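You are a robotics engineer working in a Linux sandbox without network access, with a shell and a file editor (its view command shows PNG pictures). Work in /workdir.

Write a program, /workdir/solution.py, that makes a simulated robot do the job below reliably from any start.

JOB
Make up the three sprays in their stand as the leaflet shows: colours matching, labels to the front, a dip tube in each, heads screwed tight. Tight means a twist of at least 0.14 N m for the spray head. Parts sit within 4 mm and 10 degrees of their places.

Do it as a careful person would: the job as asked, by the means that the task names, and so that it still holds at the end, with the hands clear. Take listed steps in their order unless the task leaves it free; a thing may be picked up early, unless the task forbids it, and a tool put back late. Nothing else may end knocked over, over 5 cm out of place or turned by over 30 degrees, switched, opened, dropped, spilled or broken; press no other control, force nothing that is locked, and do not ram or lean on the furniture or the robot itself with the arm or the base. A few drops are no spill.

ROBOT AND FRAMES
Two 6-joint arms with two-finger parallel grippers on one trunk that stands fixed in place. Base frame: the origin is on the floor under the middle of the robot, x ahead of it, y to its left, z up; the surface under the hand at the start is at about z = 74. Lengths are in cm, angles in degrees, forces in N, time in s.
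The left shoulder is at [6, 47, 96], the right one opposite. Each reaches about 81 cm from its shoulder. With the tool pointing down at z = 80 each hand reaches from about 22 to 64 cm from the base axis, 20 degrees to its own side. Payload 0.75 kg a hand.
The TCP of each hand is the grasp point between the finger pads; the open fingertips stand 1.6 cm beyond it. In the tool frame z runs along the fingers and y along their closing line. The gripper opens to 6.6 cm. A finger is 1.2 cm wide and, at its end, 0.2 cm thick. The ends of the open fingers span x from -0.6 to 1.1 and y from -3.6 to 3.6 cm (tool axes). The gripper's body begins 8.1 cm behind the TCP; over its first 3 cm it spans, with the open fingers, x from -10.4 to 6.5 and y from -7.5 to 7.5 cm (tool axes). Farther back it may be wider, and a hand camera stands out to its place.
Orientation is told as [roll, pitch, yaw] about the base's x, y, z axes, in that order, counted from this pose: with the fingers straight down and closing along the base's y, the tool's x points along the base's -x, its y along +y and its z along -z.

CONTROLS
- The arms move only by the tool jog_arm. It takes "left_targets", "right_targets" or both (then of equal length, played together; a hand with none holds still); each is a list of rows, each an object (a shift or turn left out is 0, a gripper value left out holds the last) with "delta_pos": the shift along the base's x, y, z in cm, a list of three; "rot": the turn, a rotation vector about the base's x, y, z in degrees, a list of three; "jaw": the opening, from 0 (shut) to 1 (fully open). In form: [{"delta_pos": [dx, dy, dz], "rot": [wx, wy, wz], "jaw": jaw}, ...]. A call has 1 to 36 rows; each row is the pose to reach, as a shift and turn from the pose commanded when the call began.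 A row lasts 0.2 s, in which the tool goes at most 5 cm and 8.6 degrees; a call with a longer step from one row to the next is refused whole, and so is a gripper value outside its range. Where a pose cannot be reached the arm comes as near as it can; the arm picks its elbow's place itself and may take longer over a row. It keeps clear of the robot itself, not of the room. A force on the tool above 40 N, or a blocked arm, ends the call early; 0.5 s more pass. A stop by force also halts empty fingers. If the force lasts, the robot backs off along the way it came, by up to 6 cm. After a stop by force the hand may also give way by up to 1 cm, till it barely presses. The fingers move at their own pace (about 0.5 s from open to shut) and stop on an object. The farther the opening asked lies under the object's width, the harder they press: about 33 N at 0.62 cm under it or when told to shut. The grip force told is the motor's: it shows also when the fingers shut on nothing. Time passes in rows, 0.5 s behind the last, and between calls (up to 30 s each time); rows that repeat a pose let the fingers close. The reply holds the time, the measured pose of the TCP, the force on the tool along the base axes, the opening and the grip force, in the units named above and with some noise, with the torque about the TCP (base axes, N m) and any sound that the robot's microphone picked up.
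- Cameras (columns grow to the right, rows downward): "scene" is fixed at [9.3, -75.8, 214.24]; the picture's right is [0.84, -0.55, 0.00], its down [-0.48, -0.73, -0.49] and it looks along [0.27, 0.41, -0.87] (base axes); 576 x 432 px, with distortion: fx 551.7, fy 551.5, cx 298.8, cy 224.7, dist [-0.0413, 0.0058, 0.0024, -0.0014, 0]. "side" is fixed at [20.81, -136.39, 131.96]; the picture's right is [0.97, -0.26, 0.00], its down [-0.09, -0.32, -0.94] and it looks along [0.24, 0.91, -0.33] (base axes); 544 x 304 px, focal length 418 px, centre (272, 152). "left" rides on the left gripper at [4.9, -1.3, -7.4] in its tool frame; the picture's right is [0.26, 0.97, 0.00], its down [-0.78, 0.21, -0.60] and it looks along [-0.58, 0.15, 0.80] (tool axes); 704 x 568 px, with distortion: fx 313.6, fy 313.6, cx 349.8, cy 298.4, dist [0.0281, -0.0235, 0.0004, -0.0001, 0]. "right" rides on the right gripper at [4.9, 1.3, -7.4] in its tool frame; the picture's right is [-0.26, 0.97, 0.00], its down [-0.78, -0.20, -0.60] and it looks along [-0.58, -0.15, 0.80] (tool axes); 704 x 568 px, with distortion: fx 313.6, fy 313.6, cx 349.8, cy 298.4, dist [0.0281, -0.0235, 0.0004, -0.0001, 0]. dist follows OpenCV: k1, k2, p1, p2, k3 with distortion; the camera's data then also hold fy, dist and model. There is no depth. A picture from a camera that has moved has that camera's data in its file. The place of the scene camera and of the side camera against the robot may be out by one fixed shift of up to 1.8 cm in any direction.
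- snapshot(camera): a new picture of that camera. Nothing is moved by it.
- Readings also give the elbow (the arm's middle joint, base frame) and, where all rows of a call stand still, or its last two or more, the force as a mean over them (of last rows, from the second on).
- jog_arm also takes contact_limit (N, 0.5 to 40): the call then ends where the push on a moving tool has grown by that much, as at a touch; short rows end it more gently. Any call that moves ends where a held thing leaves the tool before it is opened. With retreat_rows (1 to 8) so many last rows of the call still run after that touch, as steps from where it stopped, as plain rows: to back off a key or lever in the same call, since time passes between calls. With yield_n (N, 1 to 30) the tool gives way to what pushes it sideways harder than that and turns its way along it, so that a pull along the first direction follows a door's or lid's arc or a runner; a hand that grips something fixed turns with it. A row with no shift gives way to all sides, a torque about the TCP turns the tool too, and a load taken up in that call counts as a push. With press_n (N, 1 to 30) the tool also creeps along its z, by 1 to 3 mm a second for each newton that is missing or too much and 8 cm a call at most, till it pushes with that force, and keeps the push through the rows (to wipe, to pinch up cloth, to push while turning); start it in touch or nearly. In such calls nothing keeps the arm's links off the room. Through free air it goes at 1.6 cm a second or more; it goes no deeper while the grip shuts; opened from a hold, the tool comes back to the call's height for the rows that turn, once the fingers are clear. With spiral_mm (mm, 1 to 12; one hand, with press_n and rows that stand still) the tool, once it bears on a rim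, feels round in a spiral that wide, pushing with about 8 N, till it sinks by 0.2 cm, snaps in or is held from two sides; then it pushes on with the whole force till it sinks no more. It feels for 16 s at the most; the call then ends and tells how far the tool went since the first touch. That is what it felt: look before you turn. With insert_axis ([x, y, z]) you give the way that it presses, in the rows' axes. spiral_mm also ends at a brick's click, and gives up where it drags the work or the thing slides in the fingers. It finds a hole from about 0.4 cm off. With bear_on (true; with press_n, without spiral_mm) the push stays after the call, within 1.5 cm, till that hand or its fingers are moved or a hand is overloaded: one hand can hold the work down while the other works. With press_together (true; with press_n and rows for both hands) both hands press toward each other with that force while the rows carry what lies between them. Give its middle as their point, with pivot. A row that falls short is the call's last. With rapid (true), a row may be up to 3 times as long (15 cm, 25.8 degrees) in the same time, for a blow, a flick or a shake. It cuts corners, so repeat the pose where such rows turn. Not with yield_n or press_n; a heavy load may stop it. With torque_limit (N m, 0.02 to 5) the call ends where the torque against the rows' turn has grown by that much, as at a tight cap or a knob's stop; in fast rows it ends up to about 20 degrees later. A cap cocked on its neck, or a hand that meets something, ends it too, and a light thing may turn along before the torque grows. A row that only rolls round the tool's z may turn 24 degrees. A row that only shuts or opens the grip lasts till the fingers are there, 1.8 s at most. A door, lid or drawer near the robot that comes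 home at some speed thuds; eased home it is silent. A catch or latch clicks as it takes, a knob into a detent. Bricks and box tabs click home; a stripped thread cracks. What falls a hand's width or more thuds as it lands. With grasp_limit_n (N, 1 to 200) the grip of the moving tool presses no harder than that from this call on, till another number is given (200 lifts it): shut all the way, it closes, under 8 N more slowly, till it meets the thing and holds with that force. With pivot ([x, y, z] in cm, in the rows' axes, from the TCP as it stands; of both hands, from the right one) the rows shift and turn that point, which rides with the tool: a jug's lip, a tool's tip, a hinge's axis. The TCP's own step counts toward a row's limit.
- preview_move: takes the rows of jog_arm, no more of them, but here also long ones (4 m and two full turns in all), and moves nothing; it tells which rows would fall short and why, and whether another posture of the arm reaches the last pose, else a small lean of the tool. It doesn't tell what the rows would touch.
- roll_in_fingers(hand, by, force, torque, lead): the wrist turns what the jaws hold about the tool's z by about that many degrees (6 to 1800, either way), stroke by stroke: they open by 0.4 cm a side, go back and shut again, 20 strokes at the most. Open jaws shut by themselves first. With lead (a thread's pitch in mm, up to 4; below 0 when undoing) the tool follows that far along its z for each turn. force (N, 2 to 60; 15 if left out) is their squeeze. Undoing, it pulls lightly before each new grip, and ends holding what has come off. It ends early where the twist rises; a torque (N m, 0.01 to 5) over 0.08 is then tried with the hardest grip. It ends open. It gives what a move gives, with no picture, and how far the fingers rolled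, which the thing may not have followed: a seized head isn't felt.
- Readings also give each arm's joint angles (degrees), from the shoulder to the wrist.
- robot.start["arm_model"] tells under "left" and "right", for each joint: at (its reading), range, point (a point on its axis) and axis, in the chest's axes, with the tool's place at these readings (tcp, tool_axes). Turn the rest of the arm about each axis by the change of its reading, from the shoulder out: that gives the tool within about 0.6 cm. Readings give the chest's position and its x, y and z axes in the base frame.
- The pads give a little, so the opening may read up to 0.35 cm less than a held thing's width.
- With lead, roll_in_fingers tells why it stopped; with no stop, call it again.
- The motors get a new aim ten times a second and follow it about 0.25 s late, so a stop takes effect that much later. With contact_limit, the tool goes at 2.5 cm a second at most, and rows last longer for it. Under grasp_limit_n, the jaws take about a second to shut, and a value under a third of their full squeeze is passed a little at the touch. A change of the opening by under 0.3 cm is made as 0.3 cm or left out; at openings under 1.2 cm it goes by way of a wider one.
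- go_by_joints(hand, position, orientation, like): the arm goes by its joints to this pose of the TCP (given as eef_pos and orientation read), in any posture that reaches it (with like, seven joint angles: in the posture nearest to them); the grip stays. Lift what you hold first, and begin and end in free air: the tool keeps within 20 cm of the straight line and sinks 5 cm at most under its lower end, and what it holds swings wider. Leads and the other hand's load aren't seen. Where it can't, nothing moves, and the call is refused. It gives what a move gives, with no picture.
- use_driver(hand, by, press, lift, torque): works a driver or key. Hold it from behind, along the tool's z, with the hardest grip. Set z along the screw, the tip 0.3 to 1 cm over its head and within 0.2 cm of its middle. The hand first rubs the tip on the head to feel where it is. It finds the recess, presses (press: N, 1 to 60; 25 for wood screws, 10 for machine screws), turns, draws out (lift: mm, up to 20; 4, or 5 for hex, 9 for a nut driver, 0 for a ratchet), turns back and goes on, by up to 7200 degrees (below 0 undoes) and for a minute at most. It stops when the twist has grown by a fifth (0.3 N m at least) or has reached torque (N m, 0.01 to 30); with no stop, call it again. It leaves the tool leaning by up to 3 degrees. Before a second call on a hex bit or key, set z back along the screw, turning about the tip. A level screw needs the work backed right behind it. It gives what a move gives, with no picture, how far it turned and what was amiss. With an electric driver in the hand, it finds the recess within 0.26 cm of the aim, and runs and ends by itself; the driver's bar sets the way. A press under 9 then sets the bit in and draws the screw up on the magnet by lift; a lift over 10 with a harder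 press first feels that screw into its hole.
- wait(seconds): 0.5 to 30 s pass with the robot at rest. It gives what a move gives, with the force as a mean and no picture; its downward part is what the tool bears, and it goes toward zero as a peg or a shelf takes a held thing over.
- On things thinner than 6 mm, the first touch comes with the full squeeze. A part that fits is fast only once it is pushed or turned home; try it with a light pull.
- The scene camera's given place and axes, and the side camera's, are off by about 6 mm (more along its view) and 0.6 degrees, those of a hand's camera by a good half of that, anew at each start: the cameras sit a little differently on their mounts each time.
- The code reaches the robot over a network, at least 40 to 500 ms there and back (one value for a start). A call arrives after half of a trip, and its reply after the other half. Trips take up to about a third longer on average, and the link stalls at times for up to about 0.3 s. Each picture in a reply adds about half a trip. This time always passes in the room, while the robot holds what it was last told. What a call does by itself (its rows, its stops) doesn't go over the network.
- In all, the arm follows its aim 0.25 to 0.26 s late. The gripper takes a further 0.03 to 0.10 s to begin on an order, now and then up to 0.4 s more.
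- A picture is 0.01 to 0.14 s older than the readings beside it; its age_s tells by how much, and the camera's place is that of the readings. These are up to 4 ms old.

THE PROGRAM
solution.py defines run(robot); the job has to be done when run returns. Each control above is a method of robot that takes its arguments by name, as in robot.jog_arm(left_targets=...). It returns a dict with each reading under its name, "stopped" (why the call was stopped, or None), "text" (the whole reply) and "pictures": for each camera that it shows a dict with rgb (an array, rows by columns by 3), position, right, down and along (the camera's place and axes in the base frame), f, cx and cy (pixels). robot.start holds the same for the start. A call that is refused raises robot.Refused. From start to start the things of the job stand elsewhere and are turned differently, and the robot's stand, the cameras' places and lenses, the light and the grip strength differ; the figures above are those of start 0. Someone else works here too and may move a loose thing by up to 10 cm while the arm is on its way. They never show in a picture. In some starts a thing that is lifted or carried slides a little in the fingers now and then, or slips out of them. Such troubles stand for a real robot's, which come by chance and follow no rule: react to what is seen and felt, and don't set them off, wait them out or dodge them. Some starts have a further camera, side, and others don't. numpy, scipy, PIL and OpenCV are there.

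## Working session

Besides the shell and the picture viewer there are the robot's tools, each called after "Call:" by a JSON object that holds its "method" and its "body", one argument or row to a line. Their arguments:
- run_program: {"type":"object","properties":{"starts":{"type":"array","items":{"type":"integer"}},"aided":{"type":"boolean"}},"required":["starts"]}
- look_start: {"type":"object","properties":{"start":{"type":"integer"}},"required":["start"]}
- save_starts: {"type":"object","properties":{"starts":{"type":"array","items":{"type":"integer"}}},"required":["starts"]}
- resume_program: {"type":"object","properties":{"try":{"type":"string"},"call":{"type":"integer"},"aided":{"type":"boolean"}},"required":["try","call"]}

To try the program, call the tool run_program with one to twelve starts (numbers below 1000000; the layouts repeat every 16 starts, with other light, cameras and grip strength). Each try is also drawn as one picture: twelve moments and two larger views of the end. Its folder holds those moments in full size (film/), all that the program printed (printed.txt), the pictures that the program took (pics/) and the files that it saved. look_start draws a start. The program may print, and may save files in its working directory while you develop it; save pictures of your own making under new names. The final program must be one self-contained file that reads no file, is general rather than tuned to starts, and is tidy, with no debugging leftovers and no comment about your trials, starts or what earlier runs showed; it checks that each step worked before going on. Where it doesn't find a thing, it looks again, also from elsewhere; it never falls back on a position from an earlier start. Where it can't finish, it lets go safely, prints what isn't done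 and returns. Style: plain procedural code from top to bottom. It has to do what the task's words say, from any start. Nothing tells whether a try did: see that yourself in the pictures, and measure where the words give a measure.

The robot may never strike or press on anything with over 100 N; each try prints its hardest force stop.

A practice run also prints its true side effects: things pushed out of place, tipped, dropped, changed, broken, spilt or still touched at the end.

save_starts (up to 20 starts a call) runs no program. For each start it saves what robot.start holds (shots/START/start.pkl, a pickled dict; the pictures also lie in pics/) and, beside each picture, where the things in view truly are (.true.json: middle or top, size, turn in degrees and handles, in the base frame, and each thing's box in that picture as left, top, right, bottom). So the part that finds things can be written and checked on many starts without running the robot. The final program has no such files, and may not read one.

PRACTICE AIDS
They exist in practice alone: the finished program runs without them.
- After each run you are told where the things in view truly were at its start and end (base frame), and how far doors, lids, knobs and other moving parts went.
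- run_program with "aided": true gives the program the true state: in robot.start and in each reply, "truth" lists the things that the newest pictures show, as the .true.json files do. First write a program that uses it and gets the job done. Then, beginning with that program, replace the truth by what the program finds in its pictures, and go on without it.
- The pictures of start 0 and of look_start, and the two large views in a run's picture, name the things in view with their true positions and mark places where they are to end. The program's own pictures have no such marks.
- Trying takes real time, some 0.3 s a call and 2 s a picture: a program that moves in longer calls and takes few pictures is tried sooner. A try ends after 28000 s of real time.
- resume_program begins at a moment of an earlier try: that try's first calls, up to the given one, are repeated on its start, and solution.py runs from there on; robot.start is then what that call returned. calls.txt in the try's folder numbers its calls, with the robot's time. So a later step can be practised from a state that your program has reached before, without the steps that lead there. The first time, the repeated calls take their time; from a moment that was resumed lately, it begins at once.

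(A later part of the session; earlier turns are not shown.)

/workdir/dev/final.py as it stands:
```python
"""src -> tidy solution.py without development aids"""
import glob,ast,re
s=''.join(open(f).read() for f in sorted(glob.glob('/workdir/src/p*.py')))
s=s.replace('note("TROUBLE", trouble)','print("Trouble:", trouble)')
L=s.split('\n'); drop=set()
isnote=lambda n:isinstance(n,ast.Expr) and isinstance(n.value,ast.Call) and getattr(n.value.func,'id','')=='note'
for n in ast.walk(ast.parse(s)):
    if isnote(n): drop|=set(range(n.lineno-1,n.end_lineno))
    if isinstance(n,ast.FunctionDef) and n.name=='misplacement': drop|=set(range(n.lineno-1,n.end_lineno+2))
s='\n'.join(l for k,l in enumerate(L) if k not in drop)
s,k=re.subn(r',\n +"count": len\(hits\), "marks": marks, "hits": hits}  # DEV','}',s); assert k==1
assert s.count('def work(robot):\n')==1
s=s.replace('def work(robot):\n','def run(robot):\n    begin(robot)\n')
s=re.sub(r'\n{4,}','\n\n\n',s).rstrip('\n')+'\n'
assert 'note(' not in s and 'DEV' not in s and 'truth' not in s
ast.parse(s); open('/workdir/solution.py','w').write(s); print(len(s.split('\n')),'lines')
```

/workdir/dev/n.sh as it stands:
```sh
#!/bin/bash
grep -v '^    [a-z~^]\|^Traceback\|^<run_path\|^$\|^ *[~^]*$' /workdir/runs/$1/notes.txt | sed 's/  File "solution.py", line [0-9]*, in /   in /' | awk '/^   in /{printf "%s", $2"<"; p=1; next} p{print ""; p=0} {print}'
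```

Call:
{"method": "run_program", "body": {
  "starts": [240,241,242,243,245,247,248,250,251,252,253,255],
  "aided": true
}}

```text
start 240: the program ran to its end; ended at 801 s after 481 calls; force stops 0; side effects: none; picture: runs/034_start240/film.png
truly, at the start (base frame, cm): spray stand middle [45.6, -13.0, 76.1], turned -88.0 degrees; refill bottle middle [40.7, 10.7, 81.9], turned 176.0 degrees; dip tube middle [45.9, 26.6, 82.0], turned 92.0 degrees; refill bottle middle [39.0, 29.7, 81.9], turned -164.0 degrees; dip tube middle [46.2, 19.1, 82.0], turned 92.0 degrees; refill bottle middle [37.0, 18.9, 81.9], turned 7.0 degrees; dip tube middle [46.7, 11.9, 82.0], turned 92.0 degrees; spray head middle [33.7, -51.6, 79.7], turned -34.0 degrees; spray head middle [42.1, -39.0, 79.7], turned -34.0 degrees; spray head middle [39.6, -46.4, 79.7], turned -34.0 degrees; bottle and tube board middle [40.8, 19.1, 77.0], turned -88.0 degrees; spray head board middle [39.5, -46.3, 75.7], turned -124.0 degrees
truly, at the end (base frame, cm): spray stand middle [35.4, -12.2, 76.1], turned -74.0 degrees; refill bottle middle [32.3, -1.5, 82.3], turned -75.0 degrees; dip tube middle [45.9, 26.6, 82.0], turned 92.0 degrees; refill bottle middle [35.4, -12.2, 82.3], turned -70.0 degrees; dip tube middle [46.2, 19.1, 82.0], turned 92.0 degrees; refill bottle middle [38.5, -22.9, 82.3], turned -70.0 degrees; dip tube middle [46.7, 11.9, 82.0], turned 92.0 degrees; spray head middle [33.7, -51.6, 79.7], turned -34.0 degrees; spray head middle [42.1, -39.0, 79.7], turned -34.0 degrees; spray head middle [39.6, -46.4, 79.7], turned -34.0 degrees; spray head board middle [39.5, -46.3, 75.7], turned -124.0 degrees; bottle and tube board middle [40.8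, 19.1, 77.0], turned -88.0 degrees
c30 t75 TROUBLE the stand is not where it was
c89 t172 TROUBLE the pink bottle did not come up with the hand
c133 t262 TROUBLE STAGED green bottle at [33.05 34.34] edge True
c176 t340 TROUBLE STAGED pink bottle at [46.2  -3.98] edge True
bottles done
end t800 cpu158 calls481 pics136

start 241: the program ran to its end; ended at 750 s after 484 calls; force stops 0; side effects: none; picture: runs/034_start241/film.png
truly, at the start (base frame, cm): spray stand middle [51.3, -7.5, 76.1], turned -96.0 degrees; refill bottle middle [47.5, 17.6, 81.9], turned -25.0 degrees; dip tube middle [58.0, 31.8, 82.0], turned 85.0 degrees; refill bottle middle [44.2, 32.4, 81.9], turned -28.0 degrees; dip tube middle [57.3, 24.4, 82.0], turned 85.0 degrees; refill bottle middle [52.6, 32.6, 81.9], turned -75.0 degrees; dip tube middle [57.0, 17.1, 82.0], turned 85.0 degrees; spray head middle [45.3, -44.6, 79.7], turned 0.0 degrees; spray head middle [45.3, -29.4, 79.7], turned 0.0 degrees; spray head middle [47.3, -37.0, 79.7], turned 0.0 degrees; spray head board middle [47.2, -37.0, 75.7], turned -90.0 degrees; bottle and tube board middle [52.0, 25.0, 77.0], turned -95.0 degrees
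truly, at the end (base frame, cm): spray stand middle [32.4, -11.3, 76.1], turned -99.0 degrees; refill bottle middle [34.1, -0.1, 82.3], turned -96.0 degrees; dip tube middle [58.0, 31.8, 82.0], turned 85.0 degrees; refill bottle middle [32.5, -11.2, 82.3], turned -97.0 degrees; dip tube middle [57.3, 24.4, 82.0], turned 85.0 degrees; refill bottle middle [30.8, -22.3, 82.3], turned -97.0 degrees; dip tube middle [57.0, 17.1, 82.0], turned 85.0 degrees; spray head middle [45.3, -44.6, 79.7], turned 0.0 degrees; spray head middle [45.3, -29.4, 79.7], turned 0.0 degrees; spray head middle [47.3, -37.0, 79.7], turned 0.0 degrees; bottle and tube board middle [52.0, 25.0, 77.0], turned -95.0 degrees; spray head board middle [47.2, -37.0, 75.7], turned -90.0 degrees
c82 t153 TROUBLE STAGED pink bottle at [42.47 10.74] edge False
c230 t380 TROUBLE STAGED green bottle at [36.73 13.87] edge False
c379 t604 TROUBLE STAGED blue bottle at [44.78  8.47] edge False
bottles done
end t750 cpu152 calls484 pics137

start 242: the program ran to its end; ended at 848 s after 543 calls; force stops 0; side effects: none; picture: runs/034_start242/film.png
truly, at the start (base frame, cm): spray stand middle [41.8, -18.4, 76.1], turned -88.0 degrees; refill bottle middle [32.6, 2.7, 81.9], turned 86.0 degrees; dip tube middle [45.2, 18.4, 82.0], turned 85.0 degrees; refill bottle middle [36.1, 19.5, 81.9], turned 155.0 degrees; dip tube middle [44.6, 10.9, 82.0], turned 85.0 degrees; refill bottle middle [35.5, 11.8, 81.9], turned 0.0 degrees; dip tube middle [44.3, 3.7, 82.0], turned 85.0 degrees; spray head middle [26.7, -62.4, 79.7], turned -32.0 degrees; spray head middle [34.9, -49.5, 79.7], turned -32.0 degrees; spray head middle [32.5, -57.0, 79.7], turned -32.0 degrees; bottle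 and tube board middle [39.2, 11.5, 77.0], turned -95.0 degrees; spray head board middle [32.4, -57.0, 75.7], turned -122.0 degrees
truly, at the end (base frame, cm): spray stand middle [32.6, -14.9, 76.1], turned -58.0 degrees; refill bottle middle [26.8, -5.4, 82.3], turned -58.0 degrees; dip tube middle [45.2, 18.4, 82.0], turned 85.0 degrees; refill bottle middle [32.6, -14.9, 82.3], turned -54.0 degrees; dip tube middle [44.6, 11.0, 82.0], turned 85.0 degrees; refill bottle middle [38.5, -24.4, 82.3], turned -56.0 degrees; dip tube middle [44.3, 3.7, 82.0], turned 85.0 degrees; spray head middle [26.7, -62.4, 79.7], turned -32.0 degrees; spray head middle [34.9, -49.5, 79.7], turned -32.0 degrees; spray head middle [32.5, -57.0, 79.7], turned -32.0 degrees; bottle and tube board middle [39.2, 11.5, 77.0], turned -95.0 degrees
c79 t151 TROUBLE STAGED pink bottle at [ 44.26 -13.88] edge False
c234 t384 TROUBLE STAGED green bottle at [29.37 24.87] edge True
c383 t618 TROUBLE STAGED blue bottle at [ 45.27 -13.15] edge True
c424 t688 TROUBLE the blue bottle did not come up with the hand
bottles done
end t847 cpu178 calls543 pics147

start 243: the program ran to its end; ended at 561 s after 362 calls; force stops 0; side effects: none; picture: runs/034_start243/film.png
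truly, at the start (base frame, cm): spray stand middle [50.1, -2.8, 76.1], turned -87.0 degrees; refill bottle middle [47.3, 18.3, 81.9], turned -62.0 degrees; dip tube middle [50.4, 35.7, 82.0], turned 100.0 degrees; refill bottle middle [29.3, 43.6, 75.9], turned 47.0 degrees; dip tube middle [51.8, 28.3, 82.0], turned 100.0 degrees; refill bottle middle [42.7, 26.8, 81.9], turned 15.0 degrees; dip tube middle [53.3, 21.2, 82.0], turned 100.0 degrees; spray head middle [52.6, -48.5, 79.7], turned 25.0 degrees; spray head middle [46.2, -34.7, 79.7], turned 25.0 degrees; spray head middle [51.2, -40.8, 79.7], turned 25.0 degrees; bottle and tube board middle [46.5, 27.5, 77.0], turned -80.0 degrees; spray head board middle [51.1, -40.8, 75.7], turned -65.0 degrees
truly, at the end (base frame, cm): spray stand middle [33.4, -11.1, 76.1], turned -93.0 degrees; refill bottle middle [34.0, 0.0, 82.3], turned -94.0 degrees; dip tube middle [51.3, 35.3, 82.0], turned 106.0 degrees; refill bottle middle [33.3, -11.2, 82.3], turned -94.0 degrees; dip tube middle [52.5, 28.1, 82.0], turned 100.0 degrees; refill bottle middle [32.8, -22.4, 82.3], turned -92.0 degrees; dip tube middle [53.7, 20.5, 82.0], turned 98.0 degrees; spray head middle [52.6, -48.5, 79.7], turned 25.0 degrees; spray head middle [46.2, -34.7, 79.7], turned 25.0 degrees; spray head middle [51.2, -40.8, 79.7], turned 25.0 degrees; bottle and tube board middle [47.0, 27.1, 77.0], turned -80.0 degrees; spray head board middle [51.1, -40.8, 75.7], turned -65.0 degrees
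c76 t143 TROUBLE STAGED pink bottle at [42.47 -6.05] edge False
bottles done
end t561 cpu139 calls362 pics102

start 245: the program ran to its end; ended at 402 s after 199 calls; force stops 0; side effects: none; picture: runs/034_start245/film.png
truly, at the start (base frame, cm): spray stand middle [48.7, -3.9, 76.1], turned -82.0 degrees; refill bottle middle [27.2, 19.2, 75.9], turned -90.0 degrees; dip tube middle [47.2, 33.9, 82.0], turned 100.0 degrees; refill bottle middle [40.4, 36.4, 81.9], turned 161.0 degrees; dip tube middle [48.6, 26.5, 82.0], turned 100.0 degrees; refill bottle middle [42.9, 24.2, 81.9], turned -176.0 degrees; dip tube middle [50.1, 19.4, 82.0], turned 100.0 degrees; spray head middle [50.0, -45.4, 79.7], turned -3.0 degrees; spray head middle [50.9, -30.2, 79.7], turned -3.0 degrees; spray head middle [52.4, -37.9, 79.7], turned -3.0 degrees; bottle and tube board middle [43.3, 25.6, 77.0], turned -80.0 degrees; spray head board middle [52.3, -37.9, 75.7], turned -93.0 degrees
truly, at the end (base frame, cm): spray stand middle [35.0, -10.3, 76.1], turned -88.0 degrees; refill bottle middle [27.2, 19.2, 75.9], turned -90.0 degrees; dip tube middle [47.2, 33.9, 82.0], turned 100.0 degrees; refill bottle middle [40.4, 36.4, 81.9], turned 161.0 degrees; dip tube middle [48.6, 26.5, 82.0], turned 100.0 degrees; refill bottle middle [40.5, -16.7, 78.0], turned -83.0 degrees; dip tube middle [50.1, 19.4, 82.0], turned 100.0 degrees; spray head middle [50.0, -45.4, 79.7], turned -3.0 degrees; spray head middle [50.9, -30.2, 79.7], turned -3.0 degrees; spray head middle [52.4, -37.9, 79.7], turned -3.0 degrees; bottle and tube board middle [43.3, 25.6, 77.0], turned -80.0 degrees; spray head board middle [52.3, -37.9, 75.7], turned -93.0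 degrees
c64 t147 TROUBLE STAGED pink bottle at [ 41.   -16.43] edge False
c90 t188 TROUBLE the pink bottle is not to be seen
c117 t239 TROUBLE the pink bottle is not to be seen
c144 t289 TROUBLE the pink bottle is not to be seen
c171 t341 TROUBLE the pink bottle is not to be seen
c198 t393 TROUBLE the pink bottle is not to be seen
given up
end t402 cpu80 calls199 pics55

start 247: the program ran to its end; ended at 684 s after 353 calls; force stops 0; side effects: none; picture: runs/034_start247/film.png
truly, at the start (base frame, cm): spray stand middle [40.3, -12.7, 76.1], turned -89.0 degrees; refill bottle middle [32.1, 8.6, 81.9], turned 53.0 degrees; dip tube middle [43.3, 24.3, 82.0], turned 91.0 degrees; refill bottle middle [34.2, 24.5, 81.9], turned 161.0 degrees; dip tube middle [43.4, 16.8, 82.0], turned 91.0 degrees; refill bottle middle [34.3, 16.8, 81.9], turned 6.0 degrees; dip tube middle [43.8, 9.6, 82.0], turned 91.0 degrees; spray head middle [35.5, -58.2, 79.7], turned -10.0 degrees; spray head middle [38.2, -43.2, 79.7], turned -10.0 degrees; spray head middle [38.8, -51.1, 79.7], turned -10.0 degrees; spray leaflet middle [61.8, -37.3, 87.3], turned -89.0 degrees; spray head board middle [38.6, -51.1, 75.7], turned -100.0 degrees
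truly, at the end (base frame, cm): spray stand middle [32.1, -14.5, 76.1], turned -58.0 degrees; refill bottle middle [26.1, -5.2, 82.3], turned -57.0 degrees; dip tube middle [43.3, 24.3, 82.0], turned 91.0 degrees; refill bottle middle [32.1, -14.6, 82.3], turned -54.0 degrees; dip tube middle [43.4, 16.8, 82.0], turned 91.0 degrees; refill bottle middle [38.2, -24.0, 82.3], turned -59.0 degrees; dip tube middle [43.8, 9.6, 82.0], turned 91.0 degrees; spray head middle [35.5, -58.2, 79.7], turned -10.0 degrees; spray head middle [38.2, -43.2, 79.7], turned -10.0 degrees; spray head middle [38.8, -51.1, 79.7], turned -10.0 degrees; bottle and tube board middle [38.1, 16.9, 77.0], turned -89.0 degrees; spray head board middle [38.6, -51.1, 75.7], turned -100.0 degrees; spray leaflet middle [61.8, -37.3, 87.3], turned -89.0 degrees
c59 t146 TROUBLE STAGED pink bottle at [45.41 -0.42] edge False
c168 t357 TROUBLE STAGED green bottle at [30.52 40.55] edge True
bottles done
end t684 cpu128 calls353 pics100

start 248: the program ran to its end; ended at 624 s after 377 calls; force stops 0; side effects: none; picture: runs/034_start248/film.png
truly, at the start (base frame, cm): spray stand middle [51.4, -4.4, 76.1], turned -82.0 degrees; refill bottle middle [45.4, 18.7, 81.9], turned 12.0 degrees; dip tube middle [51.4, 33.4, 82.0], turned 96.0 degrees; refill bottle middle [38.5, 34.8, 81.9], turned -2.0 degrees; dip tube middle [52.2, 25.9, 82.0], turned 96.0 degrees; refill bottle middle [46.5, 31.5, 81.9], turned -68.0 degrees; dip tube middle [53.3, 18.8, 82.0], turned 96.0 degrees; spray head middle [41.9, -43.6, 79.7], turned -16.0 degrees; spray head middle [46.1, -29.0, 79.7], turned -16.0 degrees; spray head middle [45.9, -36.9, 79.7], turned -16.0 degrees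; bottle and tube board middle [46.8, 25.5, 77.0], turned -84.0 degrees; spray head board middle [45.8, -36.9, 75.7], turned -106.0 degrees
truly, at the end (base frame, cm): spray stand middle [41.4, -9.0, 76.1], turned -44.0 degrees; refill bottle middle [33.4, -1.2, 82.3], turned -43.0 degrees; dip tube middle [51.4, 33.4, 82.0], turned 96.0 degrees; refill bottle middle [41.4, -9.0, 82.3], turned -45.0 degrees; dip tube middle [52.2, 25.9, 82.0], turned 96.0 degrees; refill bottle middle [49.5, -16.8, 82.3], turned -47.0 degrees; dip tube middle [53.3, 18.7, 82.0], turned 96.0 degrees; spray head middle [41.9, -43.6, 79.7], turned -16.0 degrees; spray head middle [46.1, -29.0, 79.7], turned -16.0 degrees; spray head middle [45.9, -36.9, 79.7], turned -16.0 degrees; spray head board middle [45.8, -36.9, 75.7], turned -106.0 degrees; bottle and tube board middle [46.9, 25.5, 77.0], turned -84.0 degrees
c78 t161 TROUBLE STAGED pink bottle at [47.69 -1.88] edge False
c241 t409 TROUBLE STAGED green bottle at [31.13 26.44] edge True
bottles done
end t624 cpu123 calls377 pics103

start 250: the program ran to its end; ended at 1115 s after 608 calls; force stops 0; side effects: none; picture: runs/034_start250/film.png
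truly, at the start (base frame, cm): spray stand middle [49.5, -0.4, 76.1], turned -84.0 degrees; refill bottle middle [28.8, 13.3, 75.9], turned -74.0 degrees; dip tube middle [48.2, 38.4, 82.0], turned 95.0 degrees; refill bottle middle [39.4, 41.5, 81.9], turned 119.0 degrees; dip tube middle [48.8, 31.0, 82.0], turned 95.0 degrees; refill bottle middle [44.2, 32.2, 81.9], turned 93.0 degrees; dip tube middle [49.6, 23.8, 82.0], turned 95.0 degrees; spray head middle [45.0, -43.1, 79.7], turned 26.0 degrees; spray head middle [38.4, -29.4, 79.7], turned 26.0 degrees; spray head middle [43.5, -35.4, 79.7], turned 26.0 degrees; bottle and tube board middle [43.4, 30.7, 77.0], turned -85.0 degrees
truly, at the end (base frame, cm): spray stand middle [41.9, -9.0, 76.1], turned -47.0 degrees; refill bottle middle [34.3, -0.9, 82.3], turned -47.0 degrees; dip tube middle [48.2, 38.4, 82.0], turned 95.0 degrees; refill bottle middle [41.9, -9.0, 82.3], turned -42.0 degrees; dip tube middle [48.8, 31.0, 82.0], turned 95.0 degrees; refill bottle middle [49.6, -17.3, 82.3], turned -42.0 degrees; dip tube middle [49.6, 23.8, 82.0], turned 95.0 degrees; spray head middle [45.0, -43.1, 79.7], turned 26.0 degrees; spray head middle [38.4, -29.4, 79.7], turned 26.0 degrees; spray head middle [43.5, -35.4, 79.7], turned 26.0 degrees; spray head board middle [43.4, -35.5, 75.7], turned -64.0 degrees; bottle and tube board middle [43.4, 30.7, 77.0], turned -85.0 degrees
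c145 t282 TROUBLE STAGED pink bottle at [51.02  1.15] edge True
c214 t412 TROUBLE the pink bottle is not where it was
c336 t638 TROUBLE STAGED green bottle at [44.34 13.78] edge True
c489 t919 TROUBLE STAGED blue bottle at [41.45  9.89] edge False
bottles done
end t1114 cpu160 calls608 pics166

start 251: the program ran to its end; ended at 682 s after 442 calls; force stops 0; side effects: none; picture: runs/034_start251/film.png
truly, at the start (base frame, cm): spray stand middle [45.7, -6.4, 76.1], turned 38.0 degrees; refill bottle middle [34.1, 15.3, 81.9], turned -40.0 degrees; dip tube middle [40.4, 30.5, 82.0], turned 93.0 degrees; refill bottle middle [29.0, 32.4, 81.9], turned 128.0 degrees; dip tube middle [40.8, 23.0, 82.0], turned 93.0 degrees; refill bottle middle [31.6, 22.7, 81.9], turned 8.0 degrees; dip tube middle [41.4, 15.8, 82.0], turned 93.0 degrees; spray head middle [39.0, -43.2, 79.7], turned -21.0 degrees; spray head middle [44.4, -29.0, 79.7], turned -21.0 degrees; spray head middle [43.5, -36.8, 79.7], turned -21.0 degrees; bottle and tube board middle [35.4, 22.9, 77.0], turned -87.0 degrees
truly, at the end (base frame, cm): spray stand middle [29.9, -14.1, 76.1], turned 80.0 degrees; refill bottle middle [28.1, -25.1, 82.3], turned 86.0 degrees; dip tube middle [40.4, 30.5, 82.0], turned 93.0 degrees; refill bottle middle [30.0, -14.2, 82.3], turned 83.0 degrees; dip tube middle [40.8, 23.0, 82.0], turned 93.0 degrees; refill bottle middle [31.8, -3.1, 82.3], turned 80.0 degrees; dip tube middle [41.4, 15.8, 82.0], turned 93.0 degrees; spray head middle [39.0, -43.2, 79.7], turned -21.0 degrees; spray head middle [44.4, -29.0, 79.7], turned -21.0 degrees; spray head middle [43.5, -36.8, 79.7], turned -21.0 degrees; bottle and tube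 board middle [35.4, 22.9, 77.0], turned -87.0 degrees; spray head board middle [43.4, -36.8, 75.7], turned -111.0 degrees
c102 t178 TROUBLE STAGED blue bottle at [45.77  3.49] edge True
c255 t420 TROUBLE STAGED green bottle at [42.77  0.94] edge True
bottles done
end t682 cpu145 calls442 pics121

start 252: the program ran to its end; ended at 618 s after 334 calls; force stops 0; side effects: refill green on the floor; picture: runs/034_start252/film.png
truly, at the start (base frame, cm): spray stand middle [47.4, -6.4, 76.1], turned -94.0 degrees; refill bottle middle [47.0, 16.2, 81.9], turned -116.0 degrees; dip tube middle [53.6, 32.1, 82.0], turned 86.0 degrees; refill bottle middle [40.7, 33.4, 81.9], turned 2.0 degrees; dip tube middle [53.0, 24.6, 82.0], turned 86.0 degrees; refill bottle middle [43.9, 25.3, 81.9], turned 1.0 degrees; dip tube middle [52.8, 17.3, 82.0], turned 86.0 degrees; spray head middle [36.4, -46.1, 79.7], turned -8.0 degrees; spray head middle [38.5, -31.1, 79.7], turned -8.0 degrees; spray head middle [39.4, -38.9, 79.7], turned -8.0 degrees; bottle and tube board middle [47.7, 25.1, 77.0], turned -94.0 degrees; spray head board middle [39.3, -38.9, 75.7], turned -98.0 degrees
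truly, at the end (base frame, cm): spray stand middle [28.0, -9.6, 76.1], turned -95.0 degrees; refill bottle middle [47.0, 16.2, 81.9], turned -116.0 degrees; dip tube middle [53.6, 32.1, 82.0], turned 86.0 degrees; refill bottle middle [-5.6, 33.2, 1.9], turned 78.0 degrees; dip tube middle [53.0, 24.6, 82.0], turned 86.0 degrees; refill bottle middle [26.9, -20.7, 82.3], turned -95.0 degrees; dip tube middle [52.8, 17.3, 82.0], turned 86.0 degrees; spray head middle [36.4, -46.1, 79.7], turned -8.0 degrees; spray head middle [38.5, -31.1, 79.7], turned -8.0 degrees; spray head middle [39.4, -38.9, 79.7], turned -8.0 degrees; spray head board middle [39.3, -38.9, 75.7], turned -98.0 degrees; bottle and tube board middle [47.7, 25.1, 77.0], turned -94.0 degrees
c81 t178 TROUBLE STAGED pink bottle at [37.21 -9.22] edge False
c198 t379 TROUBLE STAGED green bottle at [28.07 25.16] edge True
c225 t422 TROUBLE the green bottle is not to be seen
c252 t471 TROUBLE the green bottle is not to be seen
c279 t519 TROUBLE the green bottle is not to be seen
c306 t565 TROUBLE the green bottle is not to be seen
c333 t612 TROUBLE the green bottle is not to be seen
given up
end t618 cpu99 calls334 pics90

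start 253: the program ran to its end; ended at 601 s after 386 calls; force stops 0; side effects: none; picture: runs/034_start253/film.png
truly, at the start (base frame, cm): spray stand middle [42.4, -6.0, 76.1], turned -94.0 degrees; refill bottle middle [35.2, 15.4, 81.9], turned -95.0 degrees; dip tube middle [47.1, 31.2, 82.0], turned 86.0 degrees; refill bottle middle [40.0, 34.9, 81.9], turned 140.0 degrees; dip tube middle [46.6, 23.7, 82.0], turned 86.0 degrees; refill bottle middle [37.4, 24.5, 81.9], turned 1.0 degrees; dip tube middle [46.3, 16.5, 82.0], turned 86.0 degrees; spray head middle [37.8, -47.1, 79.7], turned 17.0 degrees; spray head middle [33.5, -32.5, 79.7], turned 17.0 degrees; spray head middle [37.6, -39.2, 79.7], turned 17.0 degrees; spray head board middle [37.4, -39.2, 75.7], turned -73.0 degrees; bottle and tube board middle [41.2, 24.2, 77.0], turned -94.0 degrees
truly, at the end (base frame, cm): spray stand middle [28.1, -9.7, 76.1], turned -98.0 degrees; refill bottle middle [29.7, 1.3, 82.3], turned -97.0 degrees; dip tube middle [47.1, 31.2, 82.0], turned 86.0 degrees; refill bottle middle [28.1, -9.7, 82.3], turned -97.0 degrees; dip tube middle [46.6, 23.7, 82.0], turned 86.0 degrees; refill bottle middle [26.6, -20.8, 82.3], turned -99.0 degrees; dip tube middle [46.3, 16.5, 82.0], turned 86.0 degrees; spray head middle [37.8, -47.1, 79.7], turned 17.0 degrees; spray head middle [33.5, -32.5, 79.7], turned 17.0 degrees; spray head middle [37.6, -39.2, 79.7], turned 17.0 degrees; spray head board middle [37.4, -39.2, 75.7], turned -73.0 degrees; bottle and tube board middle [41.2, 24.2, 77.0], turned -94.0 degrees; spray leaflet middle [65.1, -44.3, 87.3], turned -100.0 degrees
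c30 t71 TROUBLE the stand is not where it was
c94 t178 TROUBLE STAGED pink bottle at [41.94  7.02] edge False
c253 t408 TROUBLE STAGED green bottle at [35.19 -5.15] edge False
bottles done
end t600 cpu134 calls386 pics109

start 255: the program ran to its end; ended at 584 s after 391 calls; force stops 0; side effects: none; picture: runs/034_start255/film.png
truly, at the start (base frame, cm): spray stand middle [42.5, -7.5, 76.1], turned -97.0 degrees; refill bottle middle [33.2, 13.5, 81.9], turned -127.0 degrees; dip tube middle [47.3, 30.1, 82.0], turned 83.0 degrees; refill bottle middle [41.2, 33.0, 81.9], turned 173.0 degrees; dip tube middle [46.4, 22.7, 82.0], turned 83.0 degrees; refill bottle middle [39.3, 23.7, 81.9], turned -59.0 degrees; dip tube middle [45.8, 15.4, 82.0], turned 83.0 degrees; spray head middle [32.5, -51.6, 79.7], turned -9.0 degrees; spray head middle [35.0, -36.6, 79.7], turned -9.0 degrees; spray head middle [35.8, -44.5, 79.7], turned -9.0 degrees; bottle and tube board middle [41.1, 23.4, 77.0], turned -97.0 degrees
truly, at the end (base frame, cm): spray stand middle [29.0, -10.3, 76.1], turned -99.0 degrees; refill bottle middle [31.0, 0.8, 82.3], turned -101.0 degrees; dip tube middle [47.3, 30.1, 82.0], turned 83.0 degrees; refill bottle middle [29.1, -10.2, 82.3], turned -97.0 degrees; dip tube middle [46.4, 22.7, 82.0], turned 83.0 degrees; refill bottle middle [27.2, -21.2, 82.3], turned -101.0 degrees; dip tube middle [45.8, 15.4, 82.0], turned 83.0 degrees; spray head middle [32.5, -51.6, 79.7], turned -9.0 degrees; spray head middle [35.0, -36.6, 79.7], turned -9.0 degrees; spray head middle [35.8, -44.5, 79.7], turned -9.0 degrees; bottle and tube board middle [41.1, 23.4, 77.0], turned -97.0 degrees; spray leaflet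 middle [62.2, -39.3, 87.3], turned -106.0 degrees; spray head board middle [35.6, -44.4, 75.7], turned -99.0 degrees
c59 t123 TROUBLE STAGED pink bottle at [ 46.32 -15.33] edge False
c101 t189 TROUBLE no clear way for the left hand
c205 t329 TROUBLE STAGED green bottle at [34.75 38.41] edge True
bottles done
end t584 cpu141 calls391 pics113
```

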